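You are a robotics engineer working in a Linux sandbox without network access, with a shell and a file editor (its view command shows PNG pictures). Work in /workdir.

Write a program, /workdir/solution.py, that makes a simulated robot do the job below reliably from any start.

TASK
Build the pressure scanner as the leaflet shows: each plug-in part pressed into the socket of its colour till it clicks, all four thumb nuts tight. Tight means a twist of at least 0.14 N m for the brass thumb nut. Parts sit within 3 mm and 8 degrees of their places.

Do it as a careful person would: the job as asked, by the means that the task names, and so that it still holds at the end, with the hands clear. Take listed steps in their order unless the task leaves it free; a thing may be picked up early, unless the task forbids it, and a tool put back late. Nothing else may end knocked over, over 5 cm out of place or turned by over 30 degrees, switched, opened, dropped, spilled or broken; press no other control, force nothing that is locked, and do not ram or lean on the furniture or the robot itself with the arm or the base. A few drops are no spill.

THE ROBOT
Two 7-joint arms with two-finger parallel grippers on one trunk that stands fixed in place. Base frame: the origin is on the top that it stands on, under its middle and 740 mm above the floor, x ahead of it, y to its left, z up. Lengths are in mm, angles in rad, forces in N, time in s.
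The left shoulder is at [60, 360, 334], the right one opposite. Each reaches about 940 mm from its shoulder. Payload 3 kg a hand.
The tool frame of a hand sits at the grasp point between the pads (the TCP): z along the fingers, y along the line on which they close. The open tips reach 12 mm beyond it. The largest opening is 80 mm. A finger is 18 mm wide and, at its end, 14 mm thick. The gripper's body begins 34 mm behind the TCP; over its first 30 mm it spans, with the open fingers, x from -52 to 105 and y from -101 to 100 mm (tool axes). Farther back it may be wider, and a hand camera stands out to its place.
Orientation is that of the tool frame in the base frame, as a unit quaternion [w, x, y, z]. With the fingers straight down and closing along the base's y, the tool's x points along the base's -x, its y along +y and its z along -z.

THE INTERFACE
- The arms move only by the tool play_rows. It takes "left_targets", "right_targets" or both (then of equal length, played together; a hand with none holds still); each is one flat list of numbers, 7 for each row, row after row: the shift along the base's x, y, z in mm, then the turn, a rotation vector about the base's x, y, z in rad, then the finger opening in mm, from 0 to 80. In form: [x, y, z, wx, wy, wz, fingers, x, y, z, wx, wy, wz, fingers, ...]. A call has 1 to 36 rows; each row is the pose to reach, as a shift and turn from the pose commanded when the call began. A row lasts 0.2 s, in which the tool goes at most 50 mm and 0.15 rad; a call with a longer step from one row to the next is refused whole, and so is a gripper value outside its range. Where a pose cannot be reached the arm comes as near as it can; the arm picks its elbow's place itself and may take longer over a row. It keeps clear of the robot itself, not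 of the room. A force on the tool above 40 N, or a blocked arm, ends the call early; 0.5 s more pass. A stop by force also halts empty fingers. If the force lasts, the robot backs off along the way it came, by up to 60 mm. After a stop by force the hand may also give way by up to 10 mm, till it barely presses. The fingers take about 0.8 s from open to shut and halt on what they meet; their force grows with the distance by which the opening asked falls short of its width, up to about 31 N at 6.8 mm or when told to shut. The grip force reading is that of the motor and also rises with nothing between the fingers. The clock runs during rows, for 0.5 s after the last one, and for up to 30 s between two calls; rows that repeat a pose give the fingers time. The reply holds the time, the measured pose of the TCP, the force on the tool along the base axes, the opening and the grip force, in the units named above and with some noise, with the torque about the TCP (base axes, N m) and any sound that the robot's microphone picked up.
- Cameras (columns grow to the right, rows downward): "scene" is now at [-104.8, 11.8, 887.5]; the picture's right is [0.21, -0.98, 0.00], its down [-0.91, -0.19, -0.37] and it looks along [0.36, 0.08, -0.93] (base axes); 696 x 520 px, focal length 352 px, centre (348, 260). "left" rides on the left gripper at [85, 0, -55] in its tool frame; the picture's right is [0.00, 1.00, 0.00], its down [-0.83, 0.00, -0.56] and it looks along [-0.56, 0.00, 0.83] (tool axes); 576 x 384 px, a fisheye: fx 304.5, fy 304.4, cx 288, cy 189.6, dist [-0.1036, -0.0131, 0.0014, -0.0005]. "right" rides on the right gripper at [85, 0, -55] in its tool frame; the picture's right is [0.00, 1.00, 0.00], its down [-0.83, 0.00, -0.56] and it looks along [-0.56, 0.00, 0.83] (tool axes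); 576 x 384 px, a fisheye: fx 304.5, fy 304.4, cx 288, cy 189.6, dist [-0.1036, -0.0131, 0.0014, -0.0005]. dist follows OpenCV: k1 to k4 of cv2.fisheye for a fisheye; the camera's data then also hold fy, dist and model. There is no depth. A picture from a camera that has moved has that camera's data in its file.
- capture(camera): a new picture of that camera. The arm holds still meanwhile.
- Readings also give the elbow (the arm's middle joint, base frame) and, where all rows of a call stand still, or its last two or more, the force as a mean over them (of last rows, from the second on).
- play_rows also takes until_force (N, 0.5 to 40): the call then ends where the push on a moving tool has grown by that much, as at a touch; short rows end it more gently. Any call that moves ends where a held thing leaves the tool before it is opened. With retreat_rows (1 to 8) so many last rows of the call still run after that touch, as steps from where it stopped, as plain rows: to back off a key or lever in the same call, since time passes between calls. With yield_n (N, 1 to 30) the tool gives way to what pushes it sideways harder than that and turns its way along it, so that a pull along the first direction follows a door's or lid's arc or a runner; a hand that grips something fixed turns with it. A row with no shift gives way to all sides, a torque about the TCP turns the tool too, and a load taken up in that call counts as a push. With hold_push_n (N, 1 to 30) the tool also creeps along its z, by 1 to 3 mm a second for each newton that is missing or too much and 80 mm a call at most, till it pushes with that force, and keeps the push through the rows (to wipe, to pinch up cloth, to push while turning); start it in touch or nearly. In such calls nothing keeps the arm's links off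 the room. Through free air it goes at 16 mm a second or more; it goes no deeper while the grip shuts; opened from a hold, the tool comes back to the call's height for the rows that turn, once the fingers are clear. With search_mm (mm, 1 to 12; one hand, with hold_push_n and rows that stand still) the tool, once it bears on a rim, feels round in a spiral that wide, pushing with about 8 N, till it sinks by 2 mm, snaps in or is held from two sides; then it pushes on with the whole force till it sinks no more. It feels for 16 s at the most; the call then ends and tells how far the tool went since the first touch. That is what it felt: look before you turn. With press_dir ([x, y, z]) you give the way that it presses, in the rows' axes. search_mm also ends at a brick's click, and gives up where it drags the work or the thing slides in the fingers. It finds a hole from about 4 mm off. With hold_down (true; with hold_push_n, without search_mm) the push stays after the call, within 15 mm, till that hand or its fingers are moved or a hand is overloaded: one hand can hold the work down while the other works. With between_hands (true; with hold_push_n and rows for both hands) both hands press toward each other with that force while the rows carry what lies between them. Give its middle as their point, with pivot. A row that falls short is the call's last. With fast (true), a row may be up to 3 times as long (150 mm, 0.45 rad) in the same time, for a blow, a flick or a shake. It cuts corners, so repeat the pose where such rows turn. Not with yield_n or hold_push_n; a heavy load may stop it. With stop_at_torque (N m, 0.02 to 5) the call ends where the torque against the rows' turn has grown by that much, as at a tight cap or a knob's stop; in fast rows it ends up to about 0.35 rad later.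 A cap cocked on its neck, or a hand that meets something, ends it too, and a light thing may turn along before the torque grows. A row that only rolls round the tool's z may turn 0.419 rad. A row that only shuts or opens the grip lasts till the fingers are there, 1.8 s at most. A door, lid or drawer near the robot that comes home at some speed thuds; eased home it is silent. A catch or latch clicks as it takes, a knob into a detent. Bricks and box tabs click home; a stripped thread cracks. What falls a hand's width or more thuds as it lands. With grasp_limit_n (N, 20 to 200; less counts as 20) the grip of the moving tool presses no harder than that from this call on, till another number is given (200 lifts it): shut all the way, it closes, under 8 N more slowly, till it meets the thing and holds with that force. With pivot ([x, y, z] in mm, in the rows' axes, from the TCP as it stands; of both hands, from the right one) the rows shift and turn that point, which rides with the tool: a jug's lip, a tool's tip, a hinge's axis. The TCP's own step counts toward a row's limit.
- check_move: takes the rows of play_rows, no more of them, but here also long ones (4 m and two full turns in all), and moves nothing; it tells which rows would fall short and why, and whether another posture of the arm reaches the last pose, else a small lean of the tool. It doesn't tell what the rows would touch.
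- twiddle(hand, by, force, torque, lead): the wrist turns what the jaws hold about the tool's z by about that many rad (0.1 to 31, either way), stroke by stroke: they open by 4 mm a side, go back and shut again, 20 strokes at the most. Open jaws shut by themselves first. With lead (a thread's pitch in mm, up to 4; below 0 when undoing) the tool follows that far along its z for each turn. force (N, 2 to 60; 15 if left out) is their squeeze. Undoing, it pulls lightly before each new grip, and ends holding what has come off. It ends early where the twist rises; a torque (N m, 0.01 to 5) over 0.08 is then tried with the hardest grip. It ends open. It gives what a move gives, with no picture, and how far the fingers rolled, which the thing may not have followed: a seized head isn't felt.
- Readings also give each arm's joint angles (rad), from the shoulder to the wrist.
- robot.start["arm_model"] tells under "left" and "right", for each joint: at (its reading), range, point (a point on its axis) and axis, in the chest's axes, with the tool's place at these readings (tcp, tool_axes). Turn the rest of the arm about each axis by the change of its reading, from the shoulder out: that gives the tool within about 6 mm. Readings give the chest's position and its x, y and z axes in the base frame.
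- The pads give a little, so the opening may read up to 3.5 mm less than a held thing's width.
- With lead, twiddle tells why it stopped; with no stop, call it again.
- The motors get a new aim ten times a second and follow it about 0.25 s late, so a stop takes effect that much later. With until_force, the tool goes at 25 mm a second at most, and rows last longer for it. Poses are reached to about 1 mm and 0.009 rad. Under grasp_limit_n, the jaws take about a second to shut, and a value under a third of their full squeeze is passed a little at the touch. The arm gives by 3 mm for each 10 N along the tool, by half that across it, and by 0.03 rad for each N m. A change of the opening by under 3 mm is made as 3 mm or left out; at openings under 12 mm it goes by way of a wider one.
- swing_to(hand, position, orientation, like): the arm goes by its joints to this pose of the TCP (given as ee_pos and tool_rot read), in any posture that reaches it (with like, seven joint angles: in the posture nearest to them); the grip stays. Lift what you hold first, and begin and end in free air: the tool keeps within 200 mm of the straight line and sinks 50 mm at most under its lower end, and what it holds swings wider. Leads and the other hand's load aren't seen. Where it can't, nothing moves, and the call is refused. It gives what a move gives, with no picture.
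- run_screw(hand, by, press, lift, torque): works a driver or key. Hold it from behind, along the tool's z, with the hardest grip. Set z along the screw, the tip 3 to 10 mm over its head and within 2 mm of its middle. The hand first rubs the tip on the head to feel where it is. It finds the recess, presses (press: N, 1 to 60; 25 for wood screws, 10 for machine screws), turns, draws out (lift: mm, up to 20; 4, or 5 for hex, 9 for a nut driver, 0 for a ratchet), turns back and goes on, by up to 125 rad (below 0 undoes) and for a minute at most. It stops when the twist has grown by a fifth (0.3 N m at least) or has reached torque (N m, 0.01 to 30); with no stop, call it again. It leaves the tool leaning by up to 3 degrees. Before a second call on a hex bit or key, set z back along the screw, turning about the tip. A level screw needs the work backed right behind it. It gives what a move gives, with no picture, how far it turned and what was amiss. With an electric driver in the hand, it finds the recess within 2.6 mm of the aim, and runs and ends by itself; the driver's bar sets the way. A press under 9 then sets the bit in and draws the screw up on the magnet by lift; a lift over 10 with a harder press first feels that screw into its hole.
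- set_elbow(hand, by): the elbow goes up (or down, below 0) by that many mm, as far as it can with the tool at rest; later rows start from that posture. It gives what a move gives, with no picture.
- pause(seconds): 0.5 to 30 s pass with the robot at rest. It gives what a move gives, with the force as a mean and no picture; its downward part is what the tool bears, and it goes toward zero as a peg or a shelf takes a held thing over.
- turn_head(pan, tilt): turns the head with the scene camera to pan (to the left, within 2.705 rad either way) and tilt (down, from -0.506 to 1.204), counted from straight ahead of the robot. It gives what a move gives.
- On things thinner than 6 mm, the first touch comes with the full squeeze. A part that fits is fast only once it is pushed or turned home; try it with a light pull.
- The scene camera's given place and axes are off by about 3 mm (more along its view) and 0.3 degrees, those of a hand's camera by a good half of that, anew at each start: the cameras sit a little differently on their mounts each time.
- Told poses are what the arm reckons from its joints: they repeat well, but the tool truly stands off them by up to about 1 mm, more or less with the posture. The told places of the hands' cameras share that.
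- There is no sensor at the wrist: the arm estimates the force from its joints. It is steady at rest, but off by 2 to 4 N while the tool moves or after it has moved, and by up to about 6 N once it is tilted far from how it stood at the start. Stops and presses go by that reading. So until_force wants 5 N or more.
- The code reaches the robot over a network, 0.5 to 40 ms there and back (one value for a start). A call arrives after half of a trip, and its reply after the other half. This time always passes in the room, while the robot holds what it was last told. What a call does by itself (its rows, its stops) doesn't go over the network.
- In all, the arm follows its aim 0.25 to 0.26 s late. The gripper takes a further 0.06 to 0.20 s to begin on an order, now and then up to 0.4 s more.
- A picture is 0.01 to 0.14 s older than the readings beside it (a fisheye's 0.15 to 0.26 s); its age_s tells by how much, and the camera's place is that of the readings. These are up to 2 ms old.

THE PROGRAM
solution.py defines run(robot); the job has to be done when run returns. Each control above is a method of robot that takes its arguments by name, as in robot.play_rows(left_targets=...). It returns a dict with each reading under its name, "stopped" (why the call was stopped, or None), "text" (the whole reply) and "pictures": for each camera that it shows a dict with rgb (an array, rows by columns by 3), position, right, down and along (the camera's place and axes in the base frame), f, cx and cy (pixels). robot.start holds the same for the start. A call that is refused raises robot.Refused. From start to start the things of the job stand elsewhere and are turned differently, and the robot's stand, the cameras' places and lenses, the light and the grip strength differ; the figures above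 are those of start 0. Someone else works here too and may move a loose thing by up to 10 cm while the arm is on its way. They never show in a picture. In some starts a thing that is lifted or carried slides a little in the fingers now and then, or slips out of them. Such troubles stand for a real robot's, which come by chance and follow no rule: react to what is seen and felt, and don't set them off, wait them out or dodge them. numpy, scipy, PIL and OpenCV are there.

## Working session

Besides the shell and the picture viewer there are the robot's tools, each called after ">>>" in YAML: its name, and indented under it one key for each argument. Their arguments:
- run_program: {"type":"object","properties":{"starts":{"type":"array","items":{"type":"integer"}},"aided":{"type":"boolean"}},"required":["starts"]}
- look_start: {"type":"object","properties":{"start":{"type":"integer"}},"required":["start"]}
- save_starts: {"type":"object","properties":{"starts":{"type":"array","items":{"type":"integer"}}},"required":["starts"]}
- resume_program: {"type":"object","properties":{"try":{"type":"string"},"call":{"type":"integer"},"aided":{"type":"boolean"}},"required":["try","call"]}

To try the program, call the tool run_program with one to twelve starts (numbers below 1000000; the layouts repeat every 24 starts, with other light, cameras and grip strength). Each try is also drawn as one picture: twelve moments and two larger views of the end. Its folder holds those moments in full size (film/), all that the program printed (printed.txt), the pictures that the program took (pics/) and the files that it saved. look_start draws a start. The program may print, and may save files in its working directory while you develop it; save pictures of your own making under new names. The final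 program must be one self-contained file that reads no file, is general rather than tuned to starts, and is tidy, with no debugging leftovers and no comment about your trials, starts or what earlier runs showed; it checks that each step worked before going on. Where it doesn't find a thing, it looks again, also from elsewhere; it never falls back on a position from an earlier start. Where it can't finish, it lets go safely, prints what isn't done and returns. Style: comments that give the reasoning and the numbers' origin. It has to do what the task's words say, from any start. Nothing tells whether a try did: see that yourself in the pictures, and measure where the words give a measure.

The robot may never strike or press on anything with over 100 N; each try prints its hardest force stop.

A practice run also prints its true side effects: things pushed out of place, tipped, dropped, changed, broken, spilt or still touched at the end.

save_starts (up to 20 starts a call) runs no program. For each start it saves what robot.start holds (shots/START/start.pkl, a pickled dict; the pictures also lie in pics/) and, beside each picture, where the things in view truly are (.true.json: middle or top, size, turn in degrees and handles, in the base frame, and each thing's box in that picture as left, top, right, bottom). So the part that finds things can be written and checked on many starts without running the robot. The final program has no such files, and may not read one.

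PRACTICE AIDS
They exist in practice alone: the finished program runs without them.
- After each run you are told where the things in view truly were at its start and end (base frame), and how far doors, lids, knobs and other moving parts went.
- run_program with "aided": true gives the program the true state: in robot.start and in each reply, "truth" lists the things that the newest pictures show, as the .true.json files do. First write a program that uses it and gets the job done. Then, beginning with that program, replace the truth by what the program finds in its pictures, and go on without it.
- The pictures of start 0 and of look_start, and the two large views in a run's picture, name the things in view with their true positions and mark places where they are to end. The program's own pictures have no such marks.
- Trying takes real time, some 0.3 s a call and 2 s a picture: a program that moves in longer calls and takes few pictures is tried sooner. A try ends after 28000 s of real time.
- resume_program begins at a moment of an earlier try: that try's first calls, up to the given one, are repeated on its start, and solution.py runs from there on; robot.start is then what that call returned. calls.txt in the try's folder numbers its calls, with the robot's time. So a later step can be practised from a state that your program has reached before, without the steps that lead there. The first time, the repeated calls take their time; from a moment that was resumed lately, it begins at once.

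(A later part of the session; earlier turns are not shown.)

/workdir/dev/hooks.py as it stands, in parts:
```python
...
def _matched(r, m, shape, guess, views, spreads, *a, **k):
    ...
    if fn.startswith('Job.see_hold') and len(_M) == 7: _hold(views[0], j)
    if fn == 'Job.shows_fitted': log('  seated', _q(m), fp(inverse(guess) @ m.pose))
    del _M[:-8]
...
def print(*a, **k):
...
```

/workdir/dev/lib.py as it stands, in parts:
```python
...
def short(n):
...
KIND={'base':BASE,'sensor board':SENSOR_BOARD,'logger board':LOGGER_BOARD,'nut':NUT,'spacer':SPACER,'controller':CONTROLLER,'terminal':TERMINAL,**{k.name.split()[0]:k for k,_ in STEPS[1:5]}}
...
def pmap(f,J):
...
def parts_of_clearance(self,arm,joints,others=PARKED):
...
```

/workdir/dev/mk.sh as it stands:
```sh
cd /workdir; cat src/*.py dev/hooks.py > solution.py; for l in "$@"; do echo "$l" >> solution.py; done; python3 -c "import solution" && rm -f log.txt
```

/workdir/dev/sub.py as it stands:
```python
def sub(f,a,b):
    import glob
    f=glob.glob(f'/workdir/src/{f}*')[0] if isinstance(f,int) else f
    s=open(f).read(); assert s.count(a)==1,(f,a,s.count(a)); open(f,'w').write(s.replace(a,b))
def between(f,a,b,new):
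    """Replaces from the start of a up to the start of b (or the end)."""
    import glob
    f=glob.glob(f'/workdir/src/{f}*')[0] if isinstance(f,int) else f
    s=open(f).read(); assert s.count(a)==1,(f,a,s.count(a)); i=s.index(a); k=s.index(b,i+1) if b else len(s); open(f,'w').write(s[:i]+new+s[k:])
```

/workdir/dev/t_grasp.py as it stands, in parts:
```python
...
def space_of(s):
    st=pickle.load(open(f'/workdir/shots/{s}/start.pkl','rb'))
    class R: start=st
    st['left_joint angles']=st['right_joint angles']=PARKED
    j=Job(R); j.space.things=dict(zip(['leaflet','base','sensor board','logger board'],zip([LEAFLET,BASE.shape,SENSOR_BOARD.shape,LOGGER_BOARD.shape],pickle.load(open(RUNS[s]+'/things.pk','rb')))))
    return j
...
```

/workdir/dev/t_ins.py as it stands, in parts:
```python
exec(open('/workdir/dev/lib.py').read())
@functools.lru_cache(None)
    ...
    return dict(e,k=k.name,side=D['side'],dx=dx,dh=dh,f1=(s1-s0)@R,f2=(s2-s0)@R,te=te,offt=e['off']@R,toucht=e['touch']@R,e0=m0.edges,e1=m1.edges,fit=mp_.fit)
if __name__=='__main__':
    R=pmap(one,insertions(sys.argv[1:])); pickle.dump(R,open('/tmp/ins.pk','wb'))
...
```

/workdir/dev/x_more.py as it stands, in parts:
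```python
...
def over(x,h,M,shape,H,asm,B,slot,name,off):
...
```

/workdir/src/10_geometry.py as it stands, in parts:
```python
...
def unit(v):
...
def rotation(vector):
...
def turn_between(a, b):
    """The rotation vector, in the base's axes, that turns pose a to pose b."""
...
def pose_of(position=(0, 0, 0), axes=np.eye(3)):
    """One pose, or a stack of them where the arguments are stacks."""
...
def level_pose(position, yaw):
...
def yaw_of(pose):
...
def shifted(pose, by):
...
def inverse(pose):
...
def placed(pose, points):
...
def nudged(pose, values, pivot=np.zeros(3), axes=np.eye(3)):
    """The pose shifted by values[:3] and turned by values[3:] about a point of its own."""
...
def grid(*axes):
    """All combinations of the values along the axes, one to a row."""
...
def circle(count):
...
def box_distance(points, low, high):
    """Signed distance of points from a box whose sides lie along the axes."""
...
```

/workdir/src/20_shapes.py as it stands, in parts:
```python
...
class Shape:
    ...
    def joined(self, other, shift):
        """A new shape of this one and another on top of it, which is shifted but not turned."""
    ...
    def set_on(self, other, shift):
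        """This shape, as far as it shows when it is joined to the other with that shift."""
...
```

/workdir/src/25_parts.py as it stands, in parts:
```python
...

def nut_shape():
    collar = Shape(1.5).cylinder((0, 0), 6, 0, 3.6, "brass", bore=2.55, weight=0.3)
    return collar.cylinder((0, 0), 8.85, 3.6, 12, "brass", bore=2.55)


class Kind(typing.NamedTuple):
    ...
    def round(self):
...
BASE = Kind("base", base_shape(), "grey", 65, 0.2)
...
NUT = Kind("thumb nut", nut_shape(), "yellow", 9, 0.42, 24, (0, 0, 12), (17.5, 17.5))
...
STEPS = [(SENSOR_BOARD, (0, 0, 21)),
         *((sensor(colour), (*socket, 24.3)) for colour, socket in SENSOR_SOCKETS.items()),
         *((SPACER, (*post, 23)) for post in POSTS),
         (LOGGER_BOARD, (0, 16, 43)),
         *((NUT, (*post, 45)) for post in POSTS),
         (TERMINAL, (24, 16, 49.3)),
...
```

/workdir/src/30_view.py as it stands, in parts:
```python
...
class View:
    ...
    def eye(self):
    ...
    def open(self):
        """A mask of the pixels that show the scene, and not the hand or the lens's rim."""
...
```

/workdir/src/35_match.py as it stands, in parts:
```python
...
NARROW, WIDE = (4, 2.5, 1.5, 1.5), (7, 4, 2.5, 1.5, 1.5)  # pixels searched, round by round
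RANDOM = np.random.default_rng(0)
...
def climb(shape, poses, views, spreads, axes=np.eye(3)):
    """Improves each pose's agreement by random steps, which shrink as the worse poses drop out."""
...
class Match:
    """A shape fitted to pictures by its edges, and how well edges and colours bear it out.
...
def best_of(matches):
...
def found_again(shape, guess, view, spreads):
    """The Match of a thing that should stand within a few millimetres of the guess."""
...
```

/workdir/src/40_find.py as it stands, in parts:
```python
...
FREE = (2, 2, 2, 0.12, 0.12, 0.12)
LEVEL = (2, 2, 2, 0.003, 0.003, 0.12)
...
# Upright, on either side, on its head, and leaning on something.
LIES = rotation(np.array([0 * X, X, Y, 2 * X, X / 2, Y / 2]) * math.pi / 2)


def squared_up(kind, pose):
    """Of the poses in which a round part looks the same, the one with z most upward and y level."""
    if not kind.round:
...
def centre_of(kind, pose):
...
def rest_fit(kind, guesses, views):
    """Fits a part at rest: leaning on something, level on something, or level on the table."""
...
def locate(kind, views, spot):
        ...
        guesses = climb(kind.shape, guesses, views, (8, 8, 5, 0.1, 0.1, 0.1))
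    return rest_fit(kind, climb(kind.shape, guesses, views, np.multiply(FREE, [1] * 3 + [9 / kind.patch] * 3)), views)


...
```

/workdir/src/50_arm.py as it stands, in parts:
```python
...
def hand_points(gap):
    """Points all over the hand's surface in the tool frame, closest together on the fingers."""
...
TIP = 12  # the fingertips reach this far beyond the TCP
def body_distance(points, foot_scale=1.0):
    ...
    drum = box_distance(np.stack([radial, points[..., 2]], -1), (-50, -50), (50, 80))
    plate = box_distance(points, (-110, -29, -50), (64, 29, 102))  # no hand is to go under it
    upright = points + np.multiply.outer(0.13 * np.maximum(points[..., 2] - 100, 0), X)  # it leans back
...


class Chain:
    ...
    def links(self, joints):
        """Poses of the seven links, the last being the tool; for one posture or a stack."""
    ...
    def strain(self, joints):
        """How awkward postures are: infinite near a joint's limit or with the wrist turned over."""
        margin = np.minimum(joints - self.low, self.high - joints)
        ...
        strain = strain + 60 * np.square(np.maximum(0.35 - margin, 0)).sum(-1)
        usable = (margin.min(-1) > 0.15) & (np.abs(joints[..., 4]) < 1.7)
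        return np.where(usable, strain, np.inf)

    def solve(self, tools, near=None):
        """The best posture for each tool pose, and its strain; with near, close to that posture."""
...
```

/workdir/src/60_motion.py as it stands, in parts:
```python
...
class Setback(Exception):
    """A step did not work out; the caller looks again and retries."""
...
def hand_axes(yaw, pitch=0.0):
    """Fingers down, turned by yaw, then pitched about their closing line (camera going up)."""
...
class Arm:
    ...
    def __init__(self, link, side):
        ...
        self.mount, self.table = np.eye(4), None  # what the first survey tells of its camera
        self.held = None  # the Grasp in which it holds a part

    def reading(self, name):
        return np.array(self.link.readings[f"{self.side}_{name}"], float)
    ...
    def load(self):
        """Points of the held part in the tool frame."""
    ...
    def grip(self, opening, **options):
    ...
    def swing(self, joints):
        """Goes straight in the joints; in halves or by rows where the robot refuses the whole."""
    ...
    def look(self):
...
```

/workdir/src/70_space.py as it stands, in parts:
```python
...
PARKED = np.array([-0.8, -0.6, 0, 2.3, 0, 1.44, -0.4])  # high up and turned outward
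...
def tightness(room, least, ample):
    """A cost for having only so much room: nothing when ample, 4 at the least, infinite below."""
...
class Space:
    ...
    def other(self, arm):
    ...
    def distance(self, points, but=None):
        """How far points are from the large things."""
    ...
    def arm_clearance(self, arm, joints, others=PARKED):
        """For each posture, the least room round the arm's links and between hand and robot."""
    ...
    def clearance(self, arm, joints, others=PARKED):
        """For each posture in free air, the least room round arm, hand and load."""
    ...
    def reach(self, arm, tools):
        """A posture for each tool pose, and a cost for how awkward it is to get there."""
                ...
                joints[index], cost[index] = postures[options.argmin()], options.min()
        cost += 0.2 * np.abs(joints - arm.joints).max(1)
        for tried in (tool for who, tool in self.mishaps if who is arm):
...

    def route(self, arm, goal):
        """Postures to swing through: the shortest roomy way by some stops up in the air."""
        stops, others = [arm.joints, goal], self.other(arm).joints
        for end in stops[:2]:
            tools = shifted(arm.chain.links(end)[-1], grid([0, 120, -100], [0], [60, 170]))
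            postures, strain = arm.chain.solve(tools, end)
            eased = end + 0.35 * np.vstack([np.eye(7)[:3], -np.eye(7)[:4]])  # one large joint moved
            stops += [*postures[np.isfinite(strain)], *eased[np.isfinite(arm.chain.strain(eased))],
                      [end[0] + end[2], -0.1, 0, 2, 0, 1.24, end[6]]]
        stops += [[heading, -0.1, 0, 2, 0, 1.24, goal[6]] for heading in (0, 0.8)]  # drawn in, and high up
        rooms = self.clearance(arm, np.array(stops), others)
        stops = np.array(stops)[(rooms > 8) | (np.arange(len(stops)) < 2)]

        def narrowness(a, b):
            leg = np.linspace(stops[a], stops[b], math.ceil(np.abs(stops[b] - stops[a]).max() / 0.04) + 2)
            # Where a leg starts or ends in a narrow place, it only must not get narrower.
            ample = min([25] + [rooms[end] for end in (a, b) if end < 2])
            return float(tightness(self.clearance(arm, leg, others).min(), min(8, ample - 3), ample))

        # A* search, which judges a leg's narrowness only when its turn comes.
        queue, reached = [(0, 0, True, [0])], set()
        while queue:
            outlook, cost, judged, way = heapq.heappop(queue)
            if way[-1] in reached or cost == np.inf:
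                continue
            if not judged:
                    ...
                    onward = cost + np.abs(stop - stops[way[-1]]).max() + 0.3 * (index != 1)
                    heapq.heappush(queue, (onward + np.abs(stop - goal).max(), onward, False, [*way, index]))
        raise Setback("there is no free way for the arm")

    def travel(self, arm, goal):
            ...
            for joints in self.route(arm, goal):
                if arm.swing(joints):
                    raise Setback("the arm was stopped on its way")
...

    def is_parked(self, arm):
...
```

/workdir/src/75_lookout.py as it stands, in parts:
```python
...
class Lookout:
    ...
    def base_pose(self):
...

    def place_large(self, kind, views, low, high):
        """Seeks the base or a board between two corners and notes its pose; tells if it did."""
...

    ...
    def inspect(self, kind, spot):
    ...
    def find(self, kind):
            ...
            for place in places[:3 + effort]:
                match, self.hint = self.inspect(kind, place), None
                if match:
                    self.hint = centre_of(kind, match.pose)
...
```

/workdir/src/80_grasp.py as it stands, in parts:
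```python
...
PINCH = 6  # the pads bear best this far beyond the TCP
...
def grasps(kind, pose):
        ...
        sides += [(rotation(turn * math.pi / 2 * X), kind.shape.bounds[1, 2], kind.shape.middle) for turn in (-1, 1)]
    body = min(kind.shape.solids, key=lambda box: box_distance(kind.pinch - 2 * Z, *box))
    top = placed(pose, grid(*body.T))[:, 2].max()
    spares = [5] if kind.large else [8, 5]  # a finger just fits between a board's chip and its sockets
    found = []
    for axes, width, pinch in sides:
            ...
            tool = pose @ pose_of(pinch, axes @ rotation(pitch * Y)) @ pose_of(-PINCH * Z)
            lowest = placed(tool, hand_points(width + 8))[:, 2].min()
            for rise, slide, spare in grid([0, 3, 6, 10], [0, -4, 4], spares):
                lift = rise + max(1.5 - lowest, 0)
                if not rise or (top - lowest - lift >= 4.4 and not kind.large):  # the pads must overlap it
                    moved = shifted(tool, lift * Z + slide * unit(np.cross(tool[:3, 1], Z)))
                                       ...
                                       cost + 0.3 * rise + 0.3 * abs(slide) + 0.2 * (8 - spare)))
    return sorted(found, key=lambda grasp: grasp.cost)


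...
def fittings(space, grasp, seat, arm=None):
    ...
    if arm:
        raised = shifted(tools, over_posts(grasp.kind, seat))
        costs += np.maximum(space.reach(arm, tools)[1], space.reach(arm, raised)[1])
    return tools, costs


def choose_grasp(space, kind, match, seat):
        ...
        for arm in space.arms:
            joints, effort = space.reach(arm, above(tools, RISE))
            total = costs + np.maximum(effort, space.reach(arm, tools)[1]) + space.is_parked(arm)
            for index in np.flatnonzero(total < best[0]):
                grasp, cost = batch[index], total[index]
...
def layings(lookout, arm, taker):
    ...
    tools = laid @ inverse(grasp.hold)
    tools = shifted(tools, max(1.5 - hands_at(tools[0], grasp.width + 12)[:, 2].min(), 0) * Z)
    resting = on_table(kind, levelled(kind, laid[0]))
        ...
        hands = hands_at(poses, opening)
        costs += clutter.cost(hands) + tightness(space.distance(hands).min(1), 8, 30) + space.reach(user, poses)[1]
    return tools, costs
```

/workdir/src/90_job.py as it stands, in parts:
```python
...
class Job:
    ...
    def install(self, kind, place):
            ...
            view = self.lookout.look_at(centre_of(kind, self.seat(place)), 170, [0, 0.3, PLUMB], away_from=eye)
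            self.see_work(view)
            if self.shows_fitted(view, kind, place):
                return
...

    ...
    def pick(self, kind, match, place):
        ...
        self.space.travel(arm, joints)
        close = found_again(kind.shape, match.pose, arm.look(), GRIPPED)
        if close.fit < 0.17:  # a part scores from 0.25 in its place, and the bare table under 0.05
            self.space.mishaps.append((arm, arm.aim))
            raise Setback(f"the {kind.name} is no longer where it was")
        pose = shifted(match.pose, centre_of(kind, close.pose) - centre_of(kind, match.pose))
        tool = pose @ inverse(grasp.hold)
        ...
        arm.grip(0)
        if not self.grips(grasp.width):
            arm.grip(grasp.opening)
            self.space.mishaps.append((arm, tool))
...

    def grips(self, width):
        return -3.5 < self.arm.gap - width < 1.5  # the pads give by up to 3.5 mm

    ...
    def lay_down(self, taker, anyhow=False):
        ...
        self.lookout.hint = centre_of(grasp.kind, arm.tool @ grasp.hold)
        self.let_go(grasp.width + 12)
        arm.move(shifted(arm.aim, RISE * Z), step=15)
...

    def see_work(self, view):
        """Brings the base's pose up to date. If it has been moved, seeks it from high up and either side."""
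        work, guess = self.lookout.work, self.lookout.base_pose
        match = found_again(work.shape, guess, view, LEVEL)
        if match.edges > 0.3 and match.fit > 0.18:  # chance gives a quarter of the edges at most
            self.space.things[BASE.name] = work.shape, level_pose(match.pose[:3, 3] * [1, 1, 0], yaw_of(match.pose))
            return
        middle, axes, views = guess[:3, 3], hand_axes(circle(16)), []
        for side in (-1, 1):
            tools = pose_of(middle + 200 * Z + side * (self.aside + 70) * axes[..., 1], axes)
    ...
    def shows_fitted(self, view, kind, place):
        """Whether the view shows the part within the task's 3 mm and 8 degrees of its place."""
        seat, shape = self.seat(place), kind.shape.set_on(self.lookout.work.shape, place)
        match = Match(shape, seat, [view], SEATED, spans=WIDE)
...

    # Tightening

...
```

```bash
cd /workdir; cat > /tmp/e.py <<'E'
exec(open('/workdir/dev/sub.py').read())
sub(25,'''def nut_shape():
''','''def nut_shape():
    # The edges of the collar under its head count for little: brass on brass hardly shows.
''')
sub(40,'''* math.pi / 2)


def squared_up''','''* math.pi / 2)
OVERTURNED = pose_of(np.outer([12, 15.6], Z), rotation(math.pi * X))  # a nut, about its middle or its head's


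def squared_up''')
sub(40,'''    return rest_fit(kind, climb(kind.shape, guesses, views, np.multiply(FREE, [1] * 3 + [9 / kind.patch] * 3)), views)
''','''    match = rest_fit(kind, climb(kind.shape, guesses, views, np.multiply(FREE, [1] * 3 + [9 / kind.patch] * 3)), views)
    return best_of([match, rest_fit(NUT, match.pose @ OVERTURNED, views)]) if kind is NUT else match
''')
sub(50,'''(-110, -29, -50), (64, 29, 102))  # no hand is to go under it''','''(-110, -29, 80), (64, 29, 102))''')
sub(50,'''infinite near a joint's limit or with the wrist turned over."""''','''infinite near a joint's limit."""''')
sub(50,'''        usable = (margin.min(-1) > 0.15) & (np.abs(joints[..., 4]) < 1.7)
        return np.where(usable, strain, np.inf)''','''        return np.where(margin.min(-1) > 0.15, strain, np.inf)''')
between(70,'''        cost += 0.2 * np.abs(joints - arm.joints).max(1)''','''    def route(''','''        return joints, cost + 0.2 * np.abs(joints - arm.joints).max(1) + self.misgiving(arm, tools)

    def descent(self, arm, high, low):
        """Like reach for the high tool poses, but the hand also has to go straight down to the low ones."""
        joints, cost = self.reach(arm, high)
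        usable = np.isfinite(cost)
        high, low, lower = high[usable], low[usable], joints[usable]
        for share in (0.5, 1):
            lower, strain = arm.chain.solve(high + share * (low - high), lower)
            strain[np.abs(lower - joints[usable]).max(1) > 0.9] = np.inf  # the arm would have to flip over
            cost[usable] = np.maximum(cost[usable], strain + tightness(self.arm_clearance(arm, lower), 4, 30))
        cost[usable] += self.misgiving(arm, low)
        return joints, cost

    def misgiving(self, arm, tools):
        """A high cost for tool poses like one that has failed, a low one for any other at that place."""
        cost = 0
        for tried in (tool for who, tool in self.mishaps if who is arm):
            unlike = np.square((tools - tried)[:, :3] / [0.4, 0.4, 0.4, 40]).sum(1)
            cost += 5 * np.exp(-unlike.sum(1)) + 1.5 * np.exp(-unlike[:, 3])
        return cost

''')
sub(75,'''                match, self.hint = self.inspect(kind, place), None
''','''                hinted, self.hint = place is self.hint, None
                self.duds.append((kind.name, place))  # till it proves better, even if no camera gets there
                match = self.inspect(kind, place, hinted)
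''')
E
python3 /tmp/e.py; grep -n "duds" src/*
```

```text
src/75_lookout.py:22:        self.duds = []  # (name, place) where such a part was sought in vain
src/75_lookout.py:86:        for name, dud in self.duds:
src/75_lookout.py:101:                self.duds.append((kind.name, aim))
src/75_lookout.py:106:            self.duds.append((kind.name, aim))
src/75_lookout.py:114:        self.duds.append((kind.name, spot))
src/75_lookout.py:131:                self.duds.append((kind.name, place))  # till it proves better, even if no camera gets there
```

```bash
cd /workdir; cat > /tmp/e.py <<'E'
exec(open('/workdir/dev/sub.py').read())
sub(75,'''                hinted, self.hint = place is self.hint, None
                self.duds.append((kind.name, place))  # till it proves better, even if no camera gets there
                match = self.inspect(kind, place, hinted)
''','''                try:
                    match = self.inspect(kind, place)
                except Setback:  # no camera got there, so other places come first next time
                    self.duds.append((kind.name, place))
                    raise
                finally:
                    self.hint = None
''')
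sub(80,'''            lowest = placed(tool, hand_points(width + 8))[:, 2].min()
''','''            hand = placed(tool, hand_points(width + 8))[:, 2]
            lowest, tips = hand.min(), hand[hand_points(0)[:, 2] == TIP].min()
''')
sub(80,'''                if not rise or (top - lowest - lift >= 4.4 and not kind.large):  # the pads must overlap it''','''                if top - tips - lift >= 4.4 and not (rise and kind.large):  # the pads must overlap it''')
sub(80,'''        raised = shifted(tools, over_posts(grasp.kind, seat))
        costs += np.maximum(space.reach(arm, tools)[1], space.reach(arm, raised)[1])
''','''        costs += space.descent(arm, shifted(tools, over_posts(grasp.kind, seat)), tools)[1]
''')
sub(80,'''            joints, effort = space.reach(arm, above(tools, RISE))
            total = costs + np.maximum(effort, space.reach(arm, tools)[1]) + space.is_parked(arm)
''','''            joints, effort = space.descent(arm, above(tools, RISE), tools)
            total = costs + effort + space.is_parked(arm)
''')
sub(80,'''        costs += clutter.cost(hands) + tightness(space.distance(hands).min(1), 8, 30) + space.reach(user, poses)[1]
''','''        costs += clutter.cost(hands) + tightness(space.distance(hands).min(1), 8, 30)
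        costs += space.descent(user, shifted(poses, RISE * Z), poses)[1]
''')
E
python3 /tmp/e.py; cat > dev/t_feas.py <<'E'
exec(open('/workdir/dev/lib.py').read())
def truths(s):
    T=[]
    for f in glob.glob(f'/workdir/shots/{s}/pics/*.true.json'):
        j=json.load(open(f)); j=j if isinstance(j,list) else j.get('things',j)
        for t in j:
            if not any(t['name']==u['name'] and np.linalg.norm(np.subtract(t['centre'],u['centre']))<3 for u in T): T.append(t)
    return [t for t in T if short(t['name']) in KIND]
def tpose(t):
    k=KIND[short(t['name'])]; R=rotation(np.radians(t['yaw'])*Z)@rotation(np.radians(t['tilt'] if t['tilt']>30 else 0)*Y)
    return pose_of(t['centre']-R@k.shape.middle,R)
class NoClutter:
    def __init__(s,*a): pass
    def cost(s,h): return 0
Clutter=NoClutter
def mk(s):
    st=pickle.load(open(f'/workdir/shots/{s}/start.pkl','rb'))
    class R: start=st
    st['left_joint angles']=st['right_joint angles']=PARKED
    j=Job(R); T=truths(s)
    for t in T:
        k=KIND[short(t['name'])]
        if k.large: j.space.things[k.name]=k.shape,tpose(t)
    return j,T
def job(s):
    j,T=mk(s); out=[]
    for k,place in STEPS:
        c=[t for t in T if KIND[short(t['name'])].name==k.name]
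        if c:
            t=c[0]; T.remove(t)
            class m: pose=tpose(t); views=[]
            try:
                g,arm,q=choose_grasp(j.space,k,m,j.seat(place)); tl=(m.pose@inverse(g.hold))[None]; e=j.space.descent(arm,above(tl,RISE),tl)[1][0]
                try: r=len(j.space.route(arm,q))
                except Setback: r='NO ROUTE'
                if e>3.5 or r=='NO ROUTE': out.append(f"{s} {k.name} {t['centre']} t{t['tilt']} {arm.side} c{g.cost:.1f} e{e:.1f} q5 {q[4]:.1f} route {r}")
            except (Setback,Impasse) as e: out.append(f"{s} {k.name} {t['centre']} t{t['tilt']} FAIL {e}")
        j.add_to_work(k,place)
    print('\n'.join(out) or f'{s} ok',flush=True)
if __name__=='__main__': pmap(job,range(24))
E
time python3 dev/t_feas.py
```

```text
0 yellow sensor [54.0, -154.0, 12.0] t0 right c0.0 e8.4 q5 -2.5 route 1
1 yellow sensor [78.0, -230.0, 12.0] t0 left c6.8 e3.7 q5 -0.0 route 1
1 terminal block [34.0, -175.0, 10.0] t0 left c6.4 e4.6 q5 -1.3 route 1
3 thumb nut [212.0, 244.0, 6.0] t0 right c1.2 e3.9 q5 -0.1 route 1
2 yellow sensor [373.0, -448.0, 12.0] t0 right c0.0 e3.5 q5 1.2 route 2
2 spacer [103.0, 24.0, 10.0] t0 right c0.0 e4.2 q5 -0.2 route 1
2 spacer [293.0, -402.0, 10.0] t0 right c0.0 e4.3 q5 -2.5 route 1
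4 ok
5 controller [284.0, -466.0, 8.0] t0 right c0.0 e4.8 q5 -2.5 route 1
6 ok
7 spacer [118.0, -147.0, 10.0] t0 right c0.0 e4.8 q5 2.5 route 1
8 yellow sensor [251.0, -471.0, 12.0] t0 right c0.0 e5.1 q5 -2.5 route 1
10 thumb nut [288.0, 172.0, 6.0] t0 left c0.0 e5.1 q5 -1.5 route 2
10 controller [28.0, -230.0, 8.0] t0 FAIL no hand can get at the controller
9 ok
11 white sensor [309.0, -164.0, 9.0] t90 left c7.7 e3.8 q5 -2.2 route 2
12 blue sensor [113.0, 16.0, 12.0] t0 right c0.0 e4.5 q5 -0.2 route 1
12 spacer [261.0, -346.0, 10.0] t0 right c0.0 e5.7 q5 -2.5 route 1
13 sensor board [116.0, 170.0, 8.0] t0 right c0.6 e3.9 q5 -0.1 route 1
13 red sensor [104.0, 40.0, 12.0] t0 right c0.0 e3.9 q5 -0.5 route 1
13 spacer [85.0, -71.0, 10.0] t0 left c0.0 e3.7 q5 -0.8 route 1
14 spacer [261.0, -374.0, 10.0] t0 right c0.0 e5.7 q5 -2.5 route 1
16 controller [-3.0, -194.0, 8.0] t0 right c8.6 e4.0 q5 -0.3 route NO ROUTE
15 red sensor [-30.0, -204.0, 12.0] t0 left c6.4 e4.6 q5 -0.5 route NO ROUTE
17 white sensor [309.0, -202.0, 12.0] t0 right c0.0 e5.5 q5 2.5 route 1
17 terminal block [42.0, 126.0, 10.0] t0 right c6.4 e4.8 q5 -0.8 route 2
18 red sensor [164.0, -145.0, 12.0] t0 right c0.0 e5.5 q5 2.5 route 1
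18 spacer [298.0, -207.0, 10.0] t0 right c0.0 e5.0 q5 2.5 route 1
19 controller [378.0, -387.0, 8.0] t0 right c0.0 e4.0 q5 1.3 route 2
20 spacer [95.0, 53.0, 10.0] t0 right c0.0 e3.6 q5 -0.5 route 1
20 controller [130.0, -239.0, 8.0] t0 left c6.8 e4.2 q5 0.3 route 1
21 ok
23 terminal block [245.0, -227.0, 10.0] t0 right c0.0 e4.6 q5 2.5 route 1
22 logger board [70.0, 205.0, 6.0] t0 right c7.4 e3.7 q5 -1.0 route 1
real	3m45.076s
user	7m15.657s
sys	0m4.063s
```

```bash
cd /workdir; cat > /tmp/t.py <<'E'
__name__='x'
exec(open('/workdir/dev/t_feas.py').read())
j,T=mk(10); print([t for t in T if 'contr' in t['name']])
sp=j.space
for p in ([28,-230,13.5],[-30,-204,13.5],[-3,-194,13.5],[70,-216,14]):
  for arm in sp.arms:
    print(p,arm.side)
    for pitch in (-.56,-.3,0,.3,.6,.86):
        tl=pose_of(p,hand_axes(circle(24),pitch))@pose_of(-PINCH*Z)
        q,c=sp.descent(arm,above(tl,RISE),tl)
        if np.isfinite(c).any(): print(f'{pitch:5.2f}',''.join('  .' if not np.isfinite(x) else f'{x:2.0f}'+('f' if abs(qq[4])>1.7 else ' ') for x,qq in zip(c,q)))
E
python3 /tmp/t.py
```

```text
[{'name': 'controller module', 'centre': [28.0, -230.0, 8.0], 'size': [40.0, 20.0, 16.0], 'yaw': -153.0, 'tilt': 0, 'foot_top_z': [0.0, 16.0], 'box': [405, 426, 435, 455]}]
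[28, -230, 13.5] right
-0.30   .  .  .  .  .  .  .  .  .  .  .  .  .  .  .  .  .12f  .  .  .  .  .  .
 0.86   .  .  .  . 7  6   .  .  .  .  .  .  .  .  .  .  .  .  .  .  .  .  .  .
[28, -230, 13.5] left
-0.56   .  .  .  .  .  .  .  .  .  .  .  .  .  .  .  . 4   .  .  .  .  .  .  .
-0.30   .  .  .  .  .  .  .  .  .  .  .  .  .  .  .  .  . 5  5   .  .  .  .  .
 0.86   .  .  .  . 6f  .  .  .  .  .  .  .  .  .  .  .  .  .  .  .  .  .  .  .
[-30, -204, 13.5] right
-0.56   .  .  .  .  .  .  .  .  .  .  .  .  .  .  .  .  .  .  . 7  6  7   .  .
-0.30   .  .  .  .  .  .  .  .  .  .  .  .  .  .  .  . 9f  .  .  .  .  .  .  .
 0.00   .  .  .  .  .  .  .  .  .  .  .  .  .  .  .  .12f11f11f11f11f12f  .  .
 0.60   .  .  .  .  .  .  .  . 5  6  8   .  .  .  .  .  .  .  .  .  .  .  .  .
 0.86   .  .  .  . 5   .  .  . 4  3  4  6   .  .  .  .  .  .  .  .  .  .  .  .
[-30, -204, 13.5] left
 0.86   .  .  .  . 6f  .  .  .  .  .  . 6   .  .  .  .  .  .  .  .  .  .  .  .
[-3, -194, 13.5] right
-0.56   .  .  .  .  .  .  .  .  .  .  .  .  .  .  .  .  .  .  .  . 7   .  .  .
-0.30   .  .  .  .  .  .  .  .  .  .  .  .  .  .  . 9f 9f  .  .  .  .  .  .  .
 0.30   .  .  .10f10f  .  .  .  .  .  .  .  .  .  .  .  .  .  .  .  .  .  .  .
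 0.60   .  .  .  .  .  .  .  . 8  6   .  .  .  .  .  .  .  .  .  .  .  .  .  .
 0.86   .  .  .  . 5   .  .  .  .  . 5   .  .  .  .  .  .  .  .  .  .  .  .  .
[-3, -194, 13.5] left
 0.30   .  .  .  .  .  .  .  .  .  .  .  .  .  .  .  .  . 4   .  .  .  .  .  .
 0.60   .  .  . 5   . 6f  .  .  .  .  .  .  .  .  .  .  .  .  .  .  .  .  .  .
 0.86   .  .  .  . 6f  .  .  .  .  .  .  .  .  .  .  .  .  .  .  .  .  .  .  .
[70, -216, 14] right
-0.30   .  .  .  .  .  .  .  .  .  .  .  .  .  .  .11f11f  .  .  .  .  .  .  .
 0.86   .  .  . 6  5  4  4   .  . 7   .  .  .  .  .  .  .  .  .  .  .  .  .  .
[70, -216, 14] left
-0.56   .  .  .  .  .  .  .  .  .  .  .  .  .  .  . 3  3   .  .  .  .  .  .  .
-0.30   .  .  .  .  .  .  .  .  .  .  .  .  .  .  . 4  3  4  3   .  .  .  .  .
 0.30   .  .  .  .  .  .  .  . 4   .  .  .  .  .  .  .  .  .  .  .  .  .  .  .
 0.60   .  .  . 4   .  . 7f  .  .  .  .  .  .  .  .  .  .  .  .  .  .  .  .  .
 0.86   .  . 5  4  5f 7f  .  .  . 6f  .  .  .  .  .  .  .  .  .  .  .  .  .  .
```

```bash
cd /workdir; cat > /tmp/t.py <<'E'
__name__='x'
exec(open('/workdir/dev/t_feas.py').read())
for s,n in ((16,'contr'),(15,'red')):
    j,T=mk(s); t=[t for t in T if n in t['name']][0]; k=KIND[short(t['name'])]
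    class m: pose=tpose(t); views=[]
    g,arm,q=choose_grasp(j.space,k,m,j.seat((0,0,60))); print(arm.side,q,j.space.clearance(arm,q[None]),g.pitch, arm.chain.links(q)[-1])
    parts_of_clearance(j.space,arm,np.linspace(q,PARKED,14))
E
python3 /tmp/t.py
```

```text
right [ 1.68  0.15  0.41  2.82 -0.3   1.05  0.01] [15.67] 0.86 [[   0.47   -0.69    0.55   -6.27]
 [  -0.45   -0.72   -0.53 -190.84]
 [   0.76   -0.     -0.65   70.41]
 [   0.      0.      0.      1.  ]]
things [267. 215. 170. 149. 164. 197. 232. 283. 351. 426. 498. 538. 525. 508.] [19 19 19 19 19 19 19 19 19 19 19  0  0  0]
floor [ 86. 108. 133. 161. 191. 224. 259. 296. 334. 373. 412. 442. 436. 430.] [19 19 19 19 19 19 19 19 19 19 19  0  0  0]
bb [ 40. -40. -14.   8.  78. 152. 188. 186. 183. 180. 177. 173. 170. 166.] [15 16 16 13 13 12  0  0  0  0  0  0  0  0]
hb [ 16.  21.  24.  33.  56.  61.  66.  72.  77.  82.  87.  93.  98. 103.] [ 24   4  20   3 152   9   9   9   9   9   9   9   9   9]
bo [290. 245. 175. 142. 166. 239. 292. 361. 413. 410. 401. 390. 375. 359.] [14 23 23 23 23 23 20 19 18 10 10 10 10 10]
ho [339. 288. 258. 254. 259. 268. 318. 394. 477. 555. 629. 692. 734. 765.] [ 2  2  4  4  3  3  3  3 69 21 21  0  0  0]
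hs [102. 122. 142. 162. 182. 198. 212. 222. 230. 238. 246. 253. 260. 267.] [9 9 9 9 9 9 9 8 8 8 8 9 9 9]
ht [177. 122.  91.  95.  92. 114. 142. 193. 261. 335. 409. 479. 546. 608.] [ 68  92  92  20 142 196 192 192 192 192 152 152 152 152]
left [ 1.14  0.7   0.63  1.92 -0.53  0.93  0.26] [5.19] 0.22 [[   0.24    0.97    0.05  -30.32]
 [   0.95   -0.24    0.21 -205.27]
 [   0.22    0.     -0.98   69.11]
 [   0.      0.      0.      1.  ]]
things [261. 204. 188. 202. 243. 304. 362. 423. 472. 480. 474. 466. 455. 443.] [19 19 19 19 19 19 19 13 19  0  0  0  0  0]
floor [129. 157. 188. 220. 255. 290. 325. 360. 394. 426. 456. 450. 441. 429.] [19 19 19 19 19 19 19 19 19 19 19  0  0  0]
bb [ 15.   4.  71. 164. 183. 188. 190. 191. 191. 188. 183. 178. 172. 166.] [10 18 18 13  0  0  0  0  0  0  0  0  0  0]
hb [  5.   8.  21.  47.  80. 114. 113. 111. 109. 107. 106. 104. 102. 100.] [18 19  5  5  5  5  8  8  9  9  9  9  9  9]
bo [ 25. -59. -12.  95. 176. 267. 358. 402. 410. 412. 407. 396. 380. 359.] [23 23 23 20 20 20 20 10 10 10 10 10 10 10]
ho [ 38.  61.  32.  85. 181. 287. 388. 483. 567. 640. 690. 724. 747. 759.] [ 3  4  4  5  5  2  2  2 43 44  2  2  2  2]
hs [405. 394. 383. 372. 361. 350. 339. 329. 319. 309. 299. 289. 279. 261.] [8 8 8 8 8 8 8 8 8 8 8 8 9 9]
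ht [190. 123.  92.  97. 142. 211. 267. 326. 372. 392. 420. 452. 485. 517.] [ 21 152 156 106 126  68  44  44 106 106 106 106 106 106]
```

```bash
cd /workdir; cat > /tmp/e.py <<'E'
exec(open('/workdir/dev/sub.py').read())
between(70,'''    def route(''','''        def narrowness''','''    def route(self, arm, goal):
        """Postures to swing through, by some plain stops up in the air or, failing that, by chance ones."""
        ends = [arm.joints, goal]
        stops = [[heading, -0.1, 0, 2, 0, 1.24, goal[6]] for heading in (0, 0.8)]  # drawn in, and high up
        for end in ends:
            tools = shifted(arm.chain.links(end)[-1], grid([0, 120, -100], [0], [60, 170]))
            eased = end + 0.35 * np.vstack([np.eye(7)[:3], -np.eye(7)[:4]])  # one large joint moved
            stops += [*arm.chain.solve(tools, end)[0], *eased, [end[0] + end[2], -0.1, 0, 2, 0, 1.24, end[6]]]
        for scatter in (0.2, 0.3, 0.2, 0.4):
            way = self.shortest_way(arm, ends, np.array(stops))
            if way is not None:
                return way
            for end in ends:
                chance = RANDOM.normal(end, scatter, (200, 7))
                room = self.clearance(arm, chance, self.other(arm).joints) - arm.chain.strain(chance)
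                stops += list(chance[np.argsort(-room)[:30:3]])
        raise Setback("there is no free way for the arm")

    def shortest_way(self, arm, ends, stops):
        """The shortest roomy way from one posture to another by any of the stops, or None."""
        stops, others = np.vstack([ends, stops[np.isfinite(arm.chain.strain(stops))]]), self.other(arm).joints
        rooms = self.clearance(arm, stops, others)
        stops = stops[(rooms > 8) | (np.arange(len(stops)) < 2)]

''')
sub(70,'''[*way, index]))
        raise Setback("there is no free way for the arm")''','''[*way, index]))
        return None''')
between(80,'''            for rise, slide, spare in grid''','''    return sorted(found''','''            for skew, rise, slide, spare in variants:
                lift = rise + max(1.5 - lowest, 0)
                if top - tips - lift < 4.4:  # the pads must overlap it
                    continue
                shift = lift * Z + slide * unit(np.cross(tool[:3, 1], Z))
                hold = inverse(nudged(tool, np.append(shift, skew * Z), PINCH * Z)) @ pose
                span = 2 * np.abs(placed(hold, corners)[:, 1]).max() if skew else width
                extra = 0.3 * rise + 0.3 * abs(slide) + 0.2 * (8 - spare)
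                if skew:
                    extra += 2 + 2 * abs(skew) + DETOUR * square
                found.append(Grasp(kind, hold, width, span + spare, laying, square and not skew, cost + extra))
''')
sub(80,'''    body = min(kind.shape.solids, key=lambda box: box_distance(kind.pinch - 2 * Z, *box))
    top = placed(pose, grid(*body.T))[:, 2].max()
    spares = [5] if kind.large else [8, 5]  # a finger just fits between a board's chip and its sockets
''','''    corners = grid(*min(kind.shape.solids, key=lambda box: box_distance(kind.pinch - 2 * Z, *box)).T)
    top = placed(pose, corners)[:, 2].max()
    # To get by what is near, the hand may come in skewed, higher, to one side, or less wide open.
    if kind.large:
        variants = grid([0], [0], [0, -4, 4], [5])  # a finger just fits between the chip and the sockets
    else:
        skews = [] if kind.round and upright else [-0.5, -0.25, 0.25, 0.5, 0.75]
        variants = np.vstack([grid([0], [0, 3, 6, 10], [0, -4, 4], [8, 5]), grid(skews, [0, 6], [0], [8])])
''')
E
python3 /tmp/e.py; cat > /tmp/t.py <<'E'
__name__='x'
exec(open('/workdir/dev/t_feas.py').read())
j,T=mk(10); sp=j.space; rng=np.random.default_rng(1); J=[]
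for p in ([28,-230,13.5],[-30,-204,13.5],[-3,-194,13.5],[70,-216,14],[60,60,14]):
  for arm in sp.arms:
        y,pt=grid(circle(24),(-.56,-.3,0,.3,.6,.86)).T
        tl=pose_of(p,hand_axes(y,pt))@pose_of(-PINCH*Z)
        q,c=sp.descent(arm,above(tl,RISE),tl); ok=np.flatnonzero(np.isfinite(c))
        for i in rng.choice(ok,min(3,len(ok)),replace=False):
            t=time.time()
            try: r=sp.route(arm,q[i]); w=[arm.joints,*r]; r=len(r),round(min(sp.clearance(arm,np.linspace(a,b,40)).min() for a,b in zip(w,w[1:])))
            except Setback: r=None
            print(p,arm.side,q[i],round(c[i],1),sp.clearance(arm,q[i][None]).round(),r,round(time.time()-t,1))
E
python3 /tmp/t.py
```

```text
Traceback (most recent call last):
  File "/tmp/t.py", line 11, in <module>
    try: r=sp.route(arm,q[i]); w=[arm.joints,*r]; r=len(r),round(min(sp.clearance(arm,np.linspace(a,b,40)).min() for a,b in zip(w,w[1:])))
           ~~~~~~~~^^^^^^^^^^
  File "/workdir/src/70_space.py", line 115, in route
    way = self.shortest_way(arm, ends, np.array(stops))
  File "/workdir/src/70_space.py", line 151, in shortest_way
    heapq.heappush(queue, (onward + np.abs(stop - goal).max(), onward, False, [*way, index]))
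                                                  ^^^^
NameError: name 'goal' is not defined
```

```bash
cd /workdir; sed -i 's/onward + np.abs(stop - goal).max()/onward + np.abs(stop - stops[1]).max()/' src/70_space.py; python3 /tmp/t.py
```

```text
[28, -230, 13.5] right [-0.57  1.44  1.16  2.89 -1.13  1.63  1.21] 7.4 [9.] (3, 9) 1.9
[28, -230, 13.5] right [-0.36  1.39  1.2   2.85 -1.09  1.66  1.11] 5.8 [11.] (3, 11) 2.4
[28, -230, 13.5] right [ 2.1   0.3  -0.64  2.85 -2.57 -0.41 -0.42] 11.6 [7.] (1, 7) 0.1
[28, -230, 13.5] left [ 0.79  0.72  0.73  2.14 -1.17  0.34  0.58] 4.7 [7.] (1, 7) 0.1
[28, -230, 13.5] left [1.47 0.52 0.13 2.15 2.27 0.45 0.42] 6.4 [9.] (2, 9) 0.5
[28, -230, 13.5] left [ 0.82  0.7   0.72  2.13 -1.27  0.39  0.95] 4.6 [8.] (1, 8) 0.1
[-30, -204, 13.5] right [ 0.83  0.94  1.3   2.77 -1.1   1.64  0.47] 6.3 [5.] None 70.4
[-30, -204, 13.5] right [ 0.16  1.38  1.35  2.88 -1.28  1.67 -2.23] 5.7 [17.] None 35.9
[-30, -204, 13.5] right [ 1.78  0.18  0.39  2.8  -0.22  1.05  0.04] 3.1 [15.] None 79.0
[-30, -204, 13.5] left [ 2.62  0.78 -0.72  2.04 -0.56  0.73 -0.92] 6.3 [5.] None 68.4
[-30, -204, 13.5] left [1.28 0.54 0.42 2.17 2.55 0.35 0.1 ] 5.7 [14.] (2, 14) 0.5
[-3, -194, 13.5] right [ 1.56  0.27 -0.12  2.79 -2.54 -0.38 -3.07] 10.1 [5.] (2, 5) 0.1
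[-3, -194, 13.5] right [ 1.75  0.3  -0.21  2.74 -2.63 -0.43  0.  ] 9.4 [13.] (3, 13) 3.1
[-3, -194, 13.5] right [ 0.18  1.38  1.38  2.87 -1.33  1.8   0.7 ] 6.4 [13.] None 42.7
[-3, -194, 13.5] left [ 0.64  0.8   0.85  2.19 -2.23  0.27 -1.61] 6.0 [14.] (1, 14) 0.1
[-3, -194, 13.5] left [1.58 0.46 0.07 2.26 2.41 0.48 0.34] 6.2 [17.] (2, 17) 0.2
[-3, -194, 13.5] left [ 1.09  0.71  0.65  1.9  -0.54  1.03  0.21] 4.0 [7.] None 13.4
[70, -216, 14] right [ 0.08  1.39  1.3   2.84 -1.3   2.04  0.63] 7.1 [7.] (3, 7) 24.6
[70, -216, 14] right [-0.77  1.39  1.18  2.86 -1.08  1.58  1.19] 5.9 [12.] (2, 12) 0.6
[70, -216, 14] right [-0.42  1.38  1.24  2.79 -1.08  1.74  1.01] 4.1 [16.] (2, 16) 0.9
[70, -216, 14] left [ 0.63  0.74  0.85  2.32  0.3  -0.02  1.73] 3.7 [11.] (1, 11) 0.1
[70, -216, 14] left [ 0.72  0.7   0.7   2.13 -2.21  0.25 -1.38] 6.7 [11.] (1, 11) 0.1
[70, -216, 14] left [ 1.03  0.56  0.42  2.26 -0.67  0.13  0.18] 4.0 [11.] (1, 11) 0.1
[60, 60, 14] right [0.99 0.51 0.34 2.23 0.48 1.12 0.46] 2.6 [12.] (1, 12) 0.1
[60, 60, 14] right [1.31 0.44 0.21 2.21 0.04 1.09 0.19] 2.9 [11.] (2, 11) 0.1
[60, 60, 14] right [ 1.12  0.39  0.32  2.33  0.27  0.91 -2.7 ] 3.4 [16.] (1, 16) 0.1
[60, 60, 14] left [-0.01  0.87  0.64  2.63 -2.25 -0.34 -2.99] 6.1 [12.] (2, 12) 0.5
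[60, 60, 14] left [ 0.63  0.18  0.69  2.76 -2.52  0.06 -0.9 ] 7.7 [6.] (2, 6) 0.5
[60, 60, 14] left [1.19 0.06 0.22 2.88 1.36 0.6  0.37] 7.6 [5.] (1, 5) 0.1
```

```bash
cd /workdir; cat > /tmp/e.py <<'E'
exec(open('/workdir/dev/sub.py').read())
sub(70,'''        return joints, cost + 0.2 * np.abs''','''        # Round the mast there are pockets, from which the straight way home is barred at once.
        usable = np.isfinite(cost)
        cost[usable] += 6 * (self.arm_clearance(arm, 0.9 * joints[usable] + 0.1 * PARKED) < 0)
        return joints, cost + 0.2 * np.abs''')
sub(70,'''        for end in ends:
            tools =''','''        stops += arm.trail[-6:]  # the way in is also a way out
        for end in ends:
            tools =''')
sub(70,'''(0.2, 0.3, 0.2, 0.4)''','''(0.2, 0.35, 0)''')
sub(70,'''                if arm.swing(joints):''','''                arm.trail += [arm.joints]
                if arm.swing(joints):''')
sub(60,'''        self.held = None  # the Grasp in which it holds a part
''','''        self.held = None  # the Grasp in which it holds a part
        self.trail = []  # the postures it has swung from
''')
E
python3 /tmp/e.py; sed -i 's/for i in rng.choice(ok,min(3,len(ok)),replace=False)/for i in ok[np.argsort(c[ok])][:6:2]/' /tmp/t.py; python3 /tmp/t.py
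```

```text
[28, -230, 13.5] right [-0.36  1.39  1.2   2.85 -1.09  1.66  1.11] 5.8 [11.] (3, 11) 2.6
[28, -230, 13.5] right [-0.57  1.44  1.16  2.89 -1.13  1.63  1.21] 13.4 [9.] (3, 9) 2.2
[28, -230, 13.5] left [ 0.94  0.68  0.7   2.31  0.39 -0.2  -1.08] 4.2 [7.] (1, 7) 0.1
[28, -230, 13.5] left [ 0.79  0.72  0.73  2.14 -1.17  0.34  0.58] 4.7 [7.] (1, 7) 0.1
[-30, -204, 13.5] right [-0.26  1.39  1.14  2.85 -1.05  1.39  1.33] 5.2 [14.] (3, 13) 2.2
[-30, -204, 13.5] right [ 0.38  1.38  1.38  2.87 -1.35  1.82  0.64] 7.8 [8.] None 31.7
[-30, -204, 13.5] right [ 1.78  0.18  0.39  2.8  -0.22  1.05  0.04] 9.1 [15.] None 41.3
[-30, -204, 13.5] left [1.28 0.54 0.42 2.17 2.55 0.35 0.1 ] 5.7 [14.] (2, 14) 0.5
[-3, -194, 13.5] right [-0.32  1.38  1.17  2.81 -1.03  1.46  1.27] 4.6 [17.] (3, 17) 2.0
[-3, -194, 13.5] right [ 1.56  0.27 -0.12  2.79 -2.54 -0.38 -3.07] 10.1 [5.] (2, 5) 0.1
[-3, -194, 13.5] right [ 0.65  0.87  1.28  2.77 -1.03  1.56  0.48] 10.7 [10.] None 32.7
[-3, -194, 13.5] left [ 0.9   0.66  0.85  2.24  1.36 -0.05  0.93] 4.9 [8.] (1, 7) 0.1
[-3, -194, 13.5] left [1.58 0.46 0.07 2.26 2.41 0.48 0.34] 6.2 [17.] (2, 17) 0.2
[70, -216, 14] right [-0.27  1.38  1.26  2.78 -1.11  1.82  0.92] 3.7 [18.] (3, 18) 1.4
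[70, -216, 14] right [-0.59  1.39  1.22  2.82 -1.07  1.66  1.1 ] 4.8 [14.] (2, 14) 0.8
[70, -216, 14] right [ 1.59  0.28 -0.5   2.83 -2.56 -0.41 -0.27] 11.0 [7.] (1, 7) 0.1
[70, -216, 14] left [ 1.17  0.52  0.35  2.28  0.04  0.13 -0.68] 2.9 [11.] (1, 11) 0.1
[70, -216, 14] left [ 0.63  0.73  0.8   2.32 -0.03  0.   -1.1 ] 3.3 [10.] (1, 10) 0.1
[70, -216, 14] left [ 0.33  1.08  1.02  2.36 -0.03 -0.14  1.73] 3.6 [12.] (2, 12) 0.6
[60, 60, 14] right [1.2  0.58 0.24 2.04 0.18 1.34 0.29] 1.2 [21.] (1, 21) 0.1
[60, 60, 14] right [ 1.28  0.42  0.24  2.24  0.02  1.04 -2.94] 2.3 [15.] (1, 13) 0.1
[60, 60, 14] right [1.14 0.41 0.29 2.3  0.29 0.96 0.42] 2.5 [16.] (1, 16) 0.1
[60, 60, 14] left [ 0.17  0.56  0.64  2.76 -1.95 -0.23  0.09] 5.3 [10.] (2, 10) 0.4
[60, 60, 14] left [-0.21  0.8   0.95  2.77 -2.42  0.05 -2.48] 5.9 [16.] (3, 16) 0.9
[60, 60, 14] left [-0.01  0.87  0.64  2.63 -2.25 -0.34 -2.99] 6.1 [12.] (2, 12) 0.5
```

```bash
cd /workdir; cat > /tmp/e.py <<'E'
exec(open('/workdir/dev/sub.py').read())
between(70,'''        for scatter in (0.2''','''    def shortest_way''','''        way = self.shortest_way(arm, ends, np.array(stops))
        if way is None:
            for end, scatter in zip(ends * 2, (0.2, 0.2, 0.35, 0.35)):
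                chance = RANDOM.normal(end, scatter, (200, 7))
                room = self.clearance(arm, chance, self.other(arm).joints) - arm.chain.strain(chance)
                stops += list(chance[np.argsort(-room)[:30:3]])
            way = self.shortest_way(arm, ends, np.array(stops))
        if way is None:
            raise Setback("there is no free way for the arm")
        return way

''')
sub(90,'''            self.see_work(view)
            if self.shows_fitted''','''            if self.shows_fitted''')
sub(90,'''        close = found_again(kind.shape, match.pose, arm.look(), GRIPPED)
''','''        view = arm.look()
        close = found_again(kind.shape, match.pose, view, GRIPPED)
''')
sub(90,'''        pose = shifted(match.pose, centre_of(kind, close.pose)''','''        overturned = match.pose @ OVERTURNED[0]
        if kind is NUT and found_again(NUT.shape, overturned, view, GRIPPED).fit > 1.2 * close.fit:
            match.pose = squared_up(NUT, overturned)  # from this near, its collar shows
            self.pick(kind, match, place)
            return
        pose = shifted(match.pose, centre_of(kind, close.pose)''')
sub(90,'''        if not self.grips(grasp.width):
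            arm.grip(grasp.opening)''','''        if not self.grips(grasp.width, grasp.opening - 8):  # a skewed part may jam by its corners
            arm.grip(grasp.opening)''')
sub(90,'''    def grips(self, width):
        return -3.5 < self.arm.gap - width < 1.5  # the pads''','''    def grips(self, width, widest=0):
        return width - 3.5 < self.arm.gap < max(width, widest) + 1.5  # the pads''')
sub(90,'''        self.let_go(grasp.width + 12)''','''        self.let_go(arm.gap + 13)''')
sub(90,'''    def see_work(self, view):
        """Brings the base's pose up to date. If it has been moved, seeks it from high up and either side."""
        work, guess = self.lookout.work, self.lookout.base_pose
        match = found_again(work.shape, guess, view, LEVEL)
        if match.edges > 0.3 and match.fit > 0.18:  # chance gives a quarter of the edges at most
            self.space.things[BASE.name] = work.shape, level_pose(match.pose[:3, 3] * [1, 1, 0], yaw_of(match.pose))
            return
        middle, axes, views = guess[:3, 3], hand_axes(circle(16)), []
''','''    def see_work(self, view):
        """Brings the base's pose up to date. If it has been moved, seeks it from high up and either side."""
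        work = self.lookout.work
        if self.lookout.track(work.shape, view):
            return
        middle, axes, views = self.lookout.base_pose[:3, 3], hand_axes(circle(16)), []
''')
sub(75,'''    def place_large(''','''    def track(self, shape, view):
        """Notes the base's pose if the view shows this shape of it about where it was; tells if so."""
        match = found_again(shape, self.base_pose, view, LEVEL)
        if match.edges < 0.3 or match.fit < 0.18:  # chance gives a quarter of the edges at most
            return False
        self.space.things[BASE.name] = self.work.shape, level_pose(match.pose[:3, 3] * [1, 1, 0], yaw_of(match.pose))
        return True

    def place_large(''')
between(90,'''        seat, shape = self.seat(place), kind.shape.set_on''','''    # Tightening''','''        work = self.lookout.work.shape

        def is_seated():
            seat = self.seat(place)
            match = Match(kind.shape.set_on(work, place), seat, [view], SEATED, spans=WIDE)
            askew = math.degrees(np.linalg.norm(turn_between(match.pose, seat)))
            # An empty post scores up to 0.3. A plug has been heard to click, so less will do for it.
            return match.fit > (0.2 if kind.plug else 0.33) and distance(match.pose, seat) < 3 and askew < 8

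        # If not at first sight, the base may have been dragged along a little.
        return is_seated() or (self.lookout.track(work.joined(kind.shape, place), view) and is_seated())

''')
s=open('/workdir/dev/hooks.py').read().replace("fn == 'Job.shows_fitted'","fn.startswith('Job.shows_fitted')"); open('/workdir/dev/hooks.py','w').write(s)
E
python3 /tmp/e.py; sed -i 's/grasp.width + 12/arm.gap + 13/g' src/80_grasp.py; sh dev/mk.sh "SKIP=13" "STEPS=STEPS[:14]"; sed -n 615,625p runs/035_start3/calls.txt | cut -c1-150
```

```text
615 1057.3 s capture
616 1058.4 s play_rows
617 1062.7 s play_rows
618 1063.7 s play_rows
619 1064.2 s capture
620 1066.0 s play_rows
621 1068.8 s swing_to
622 1070.4 s swing_to
623 1070.9 s capture
624 1072.4 s swing_to
625 1072.9 s capture
```

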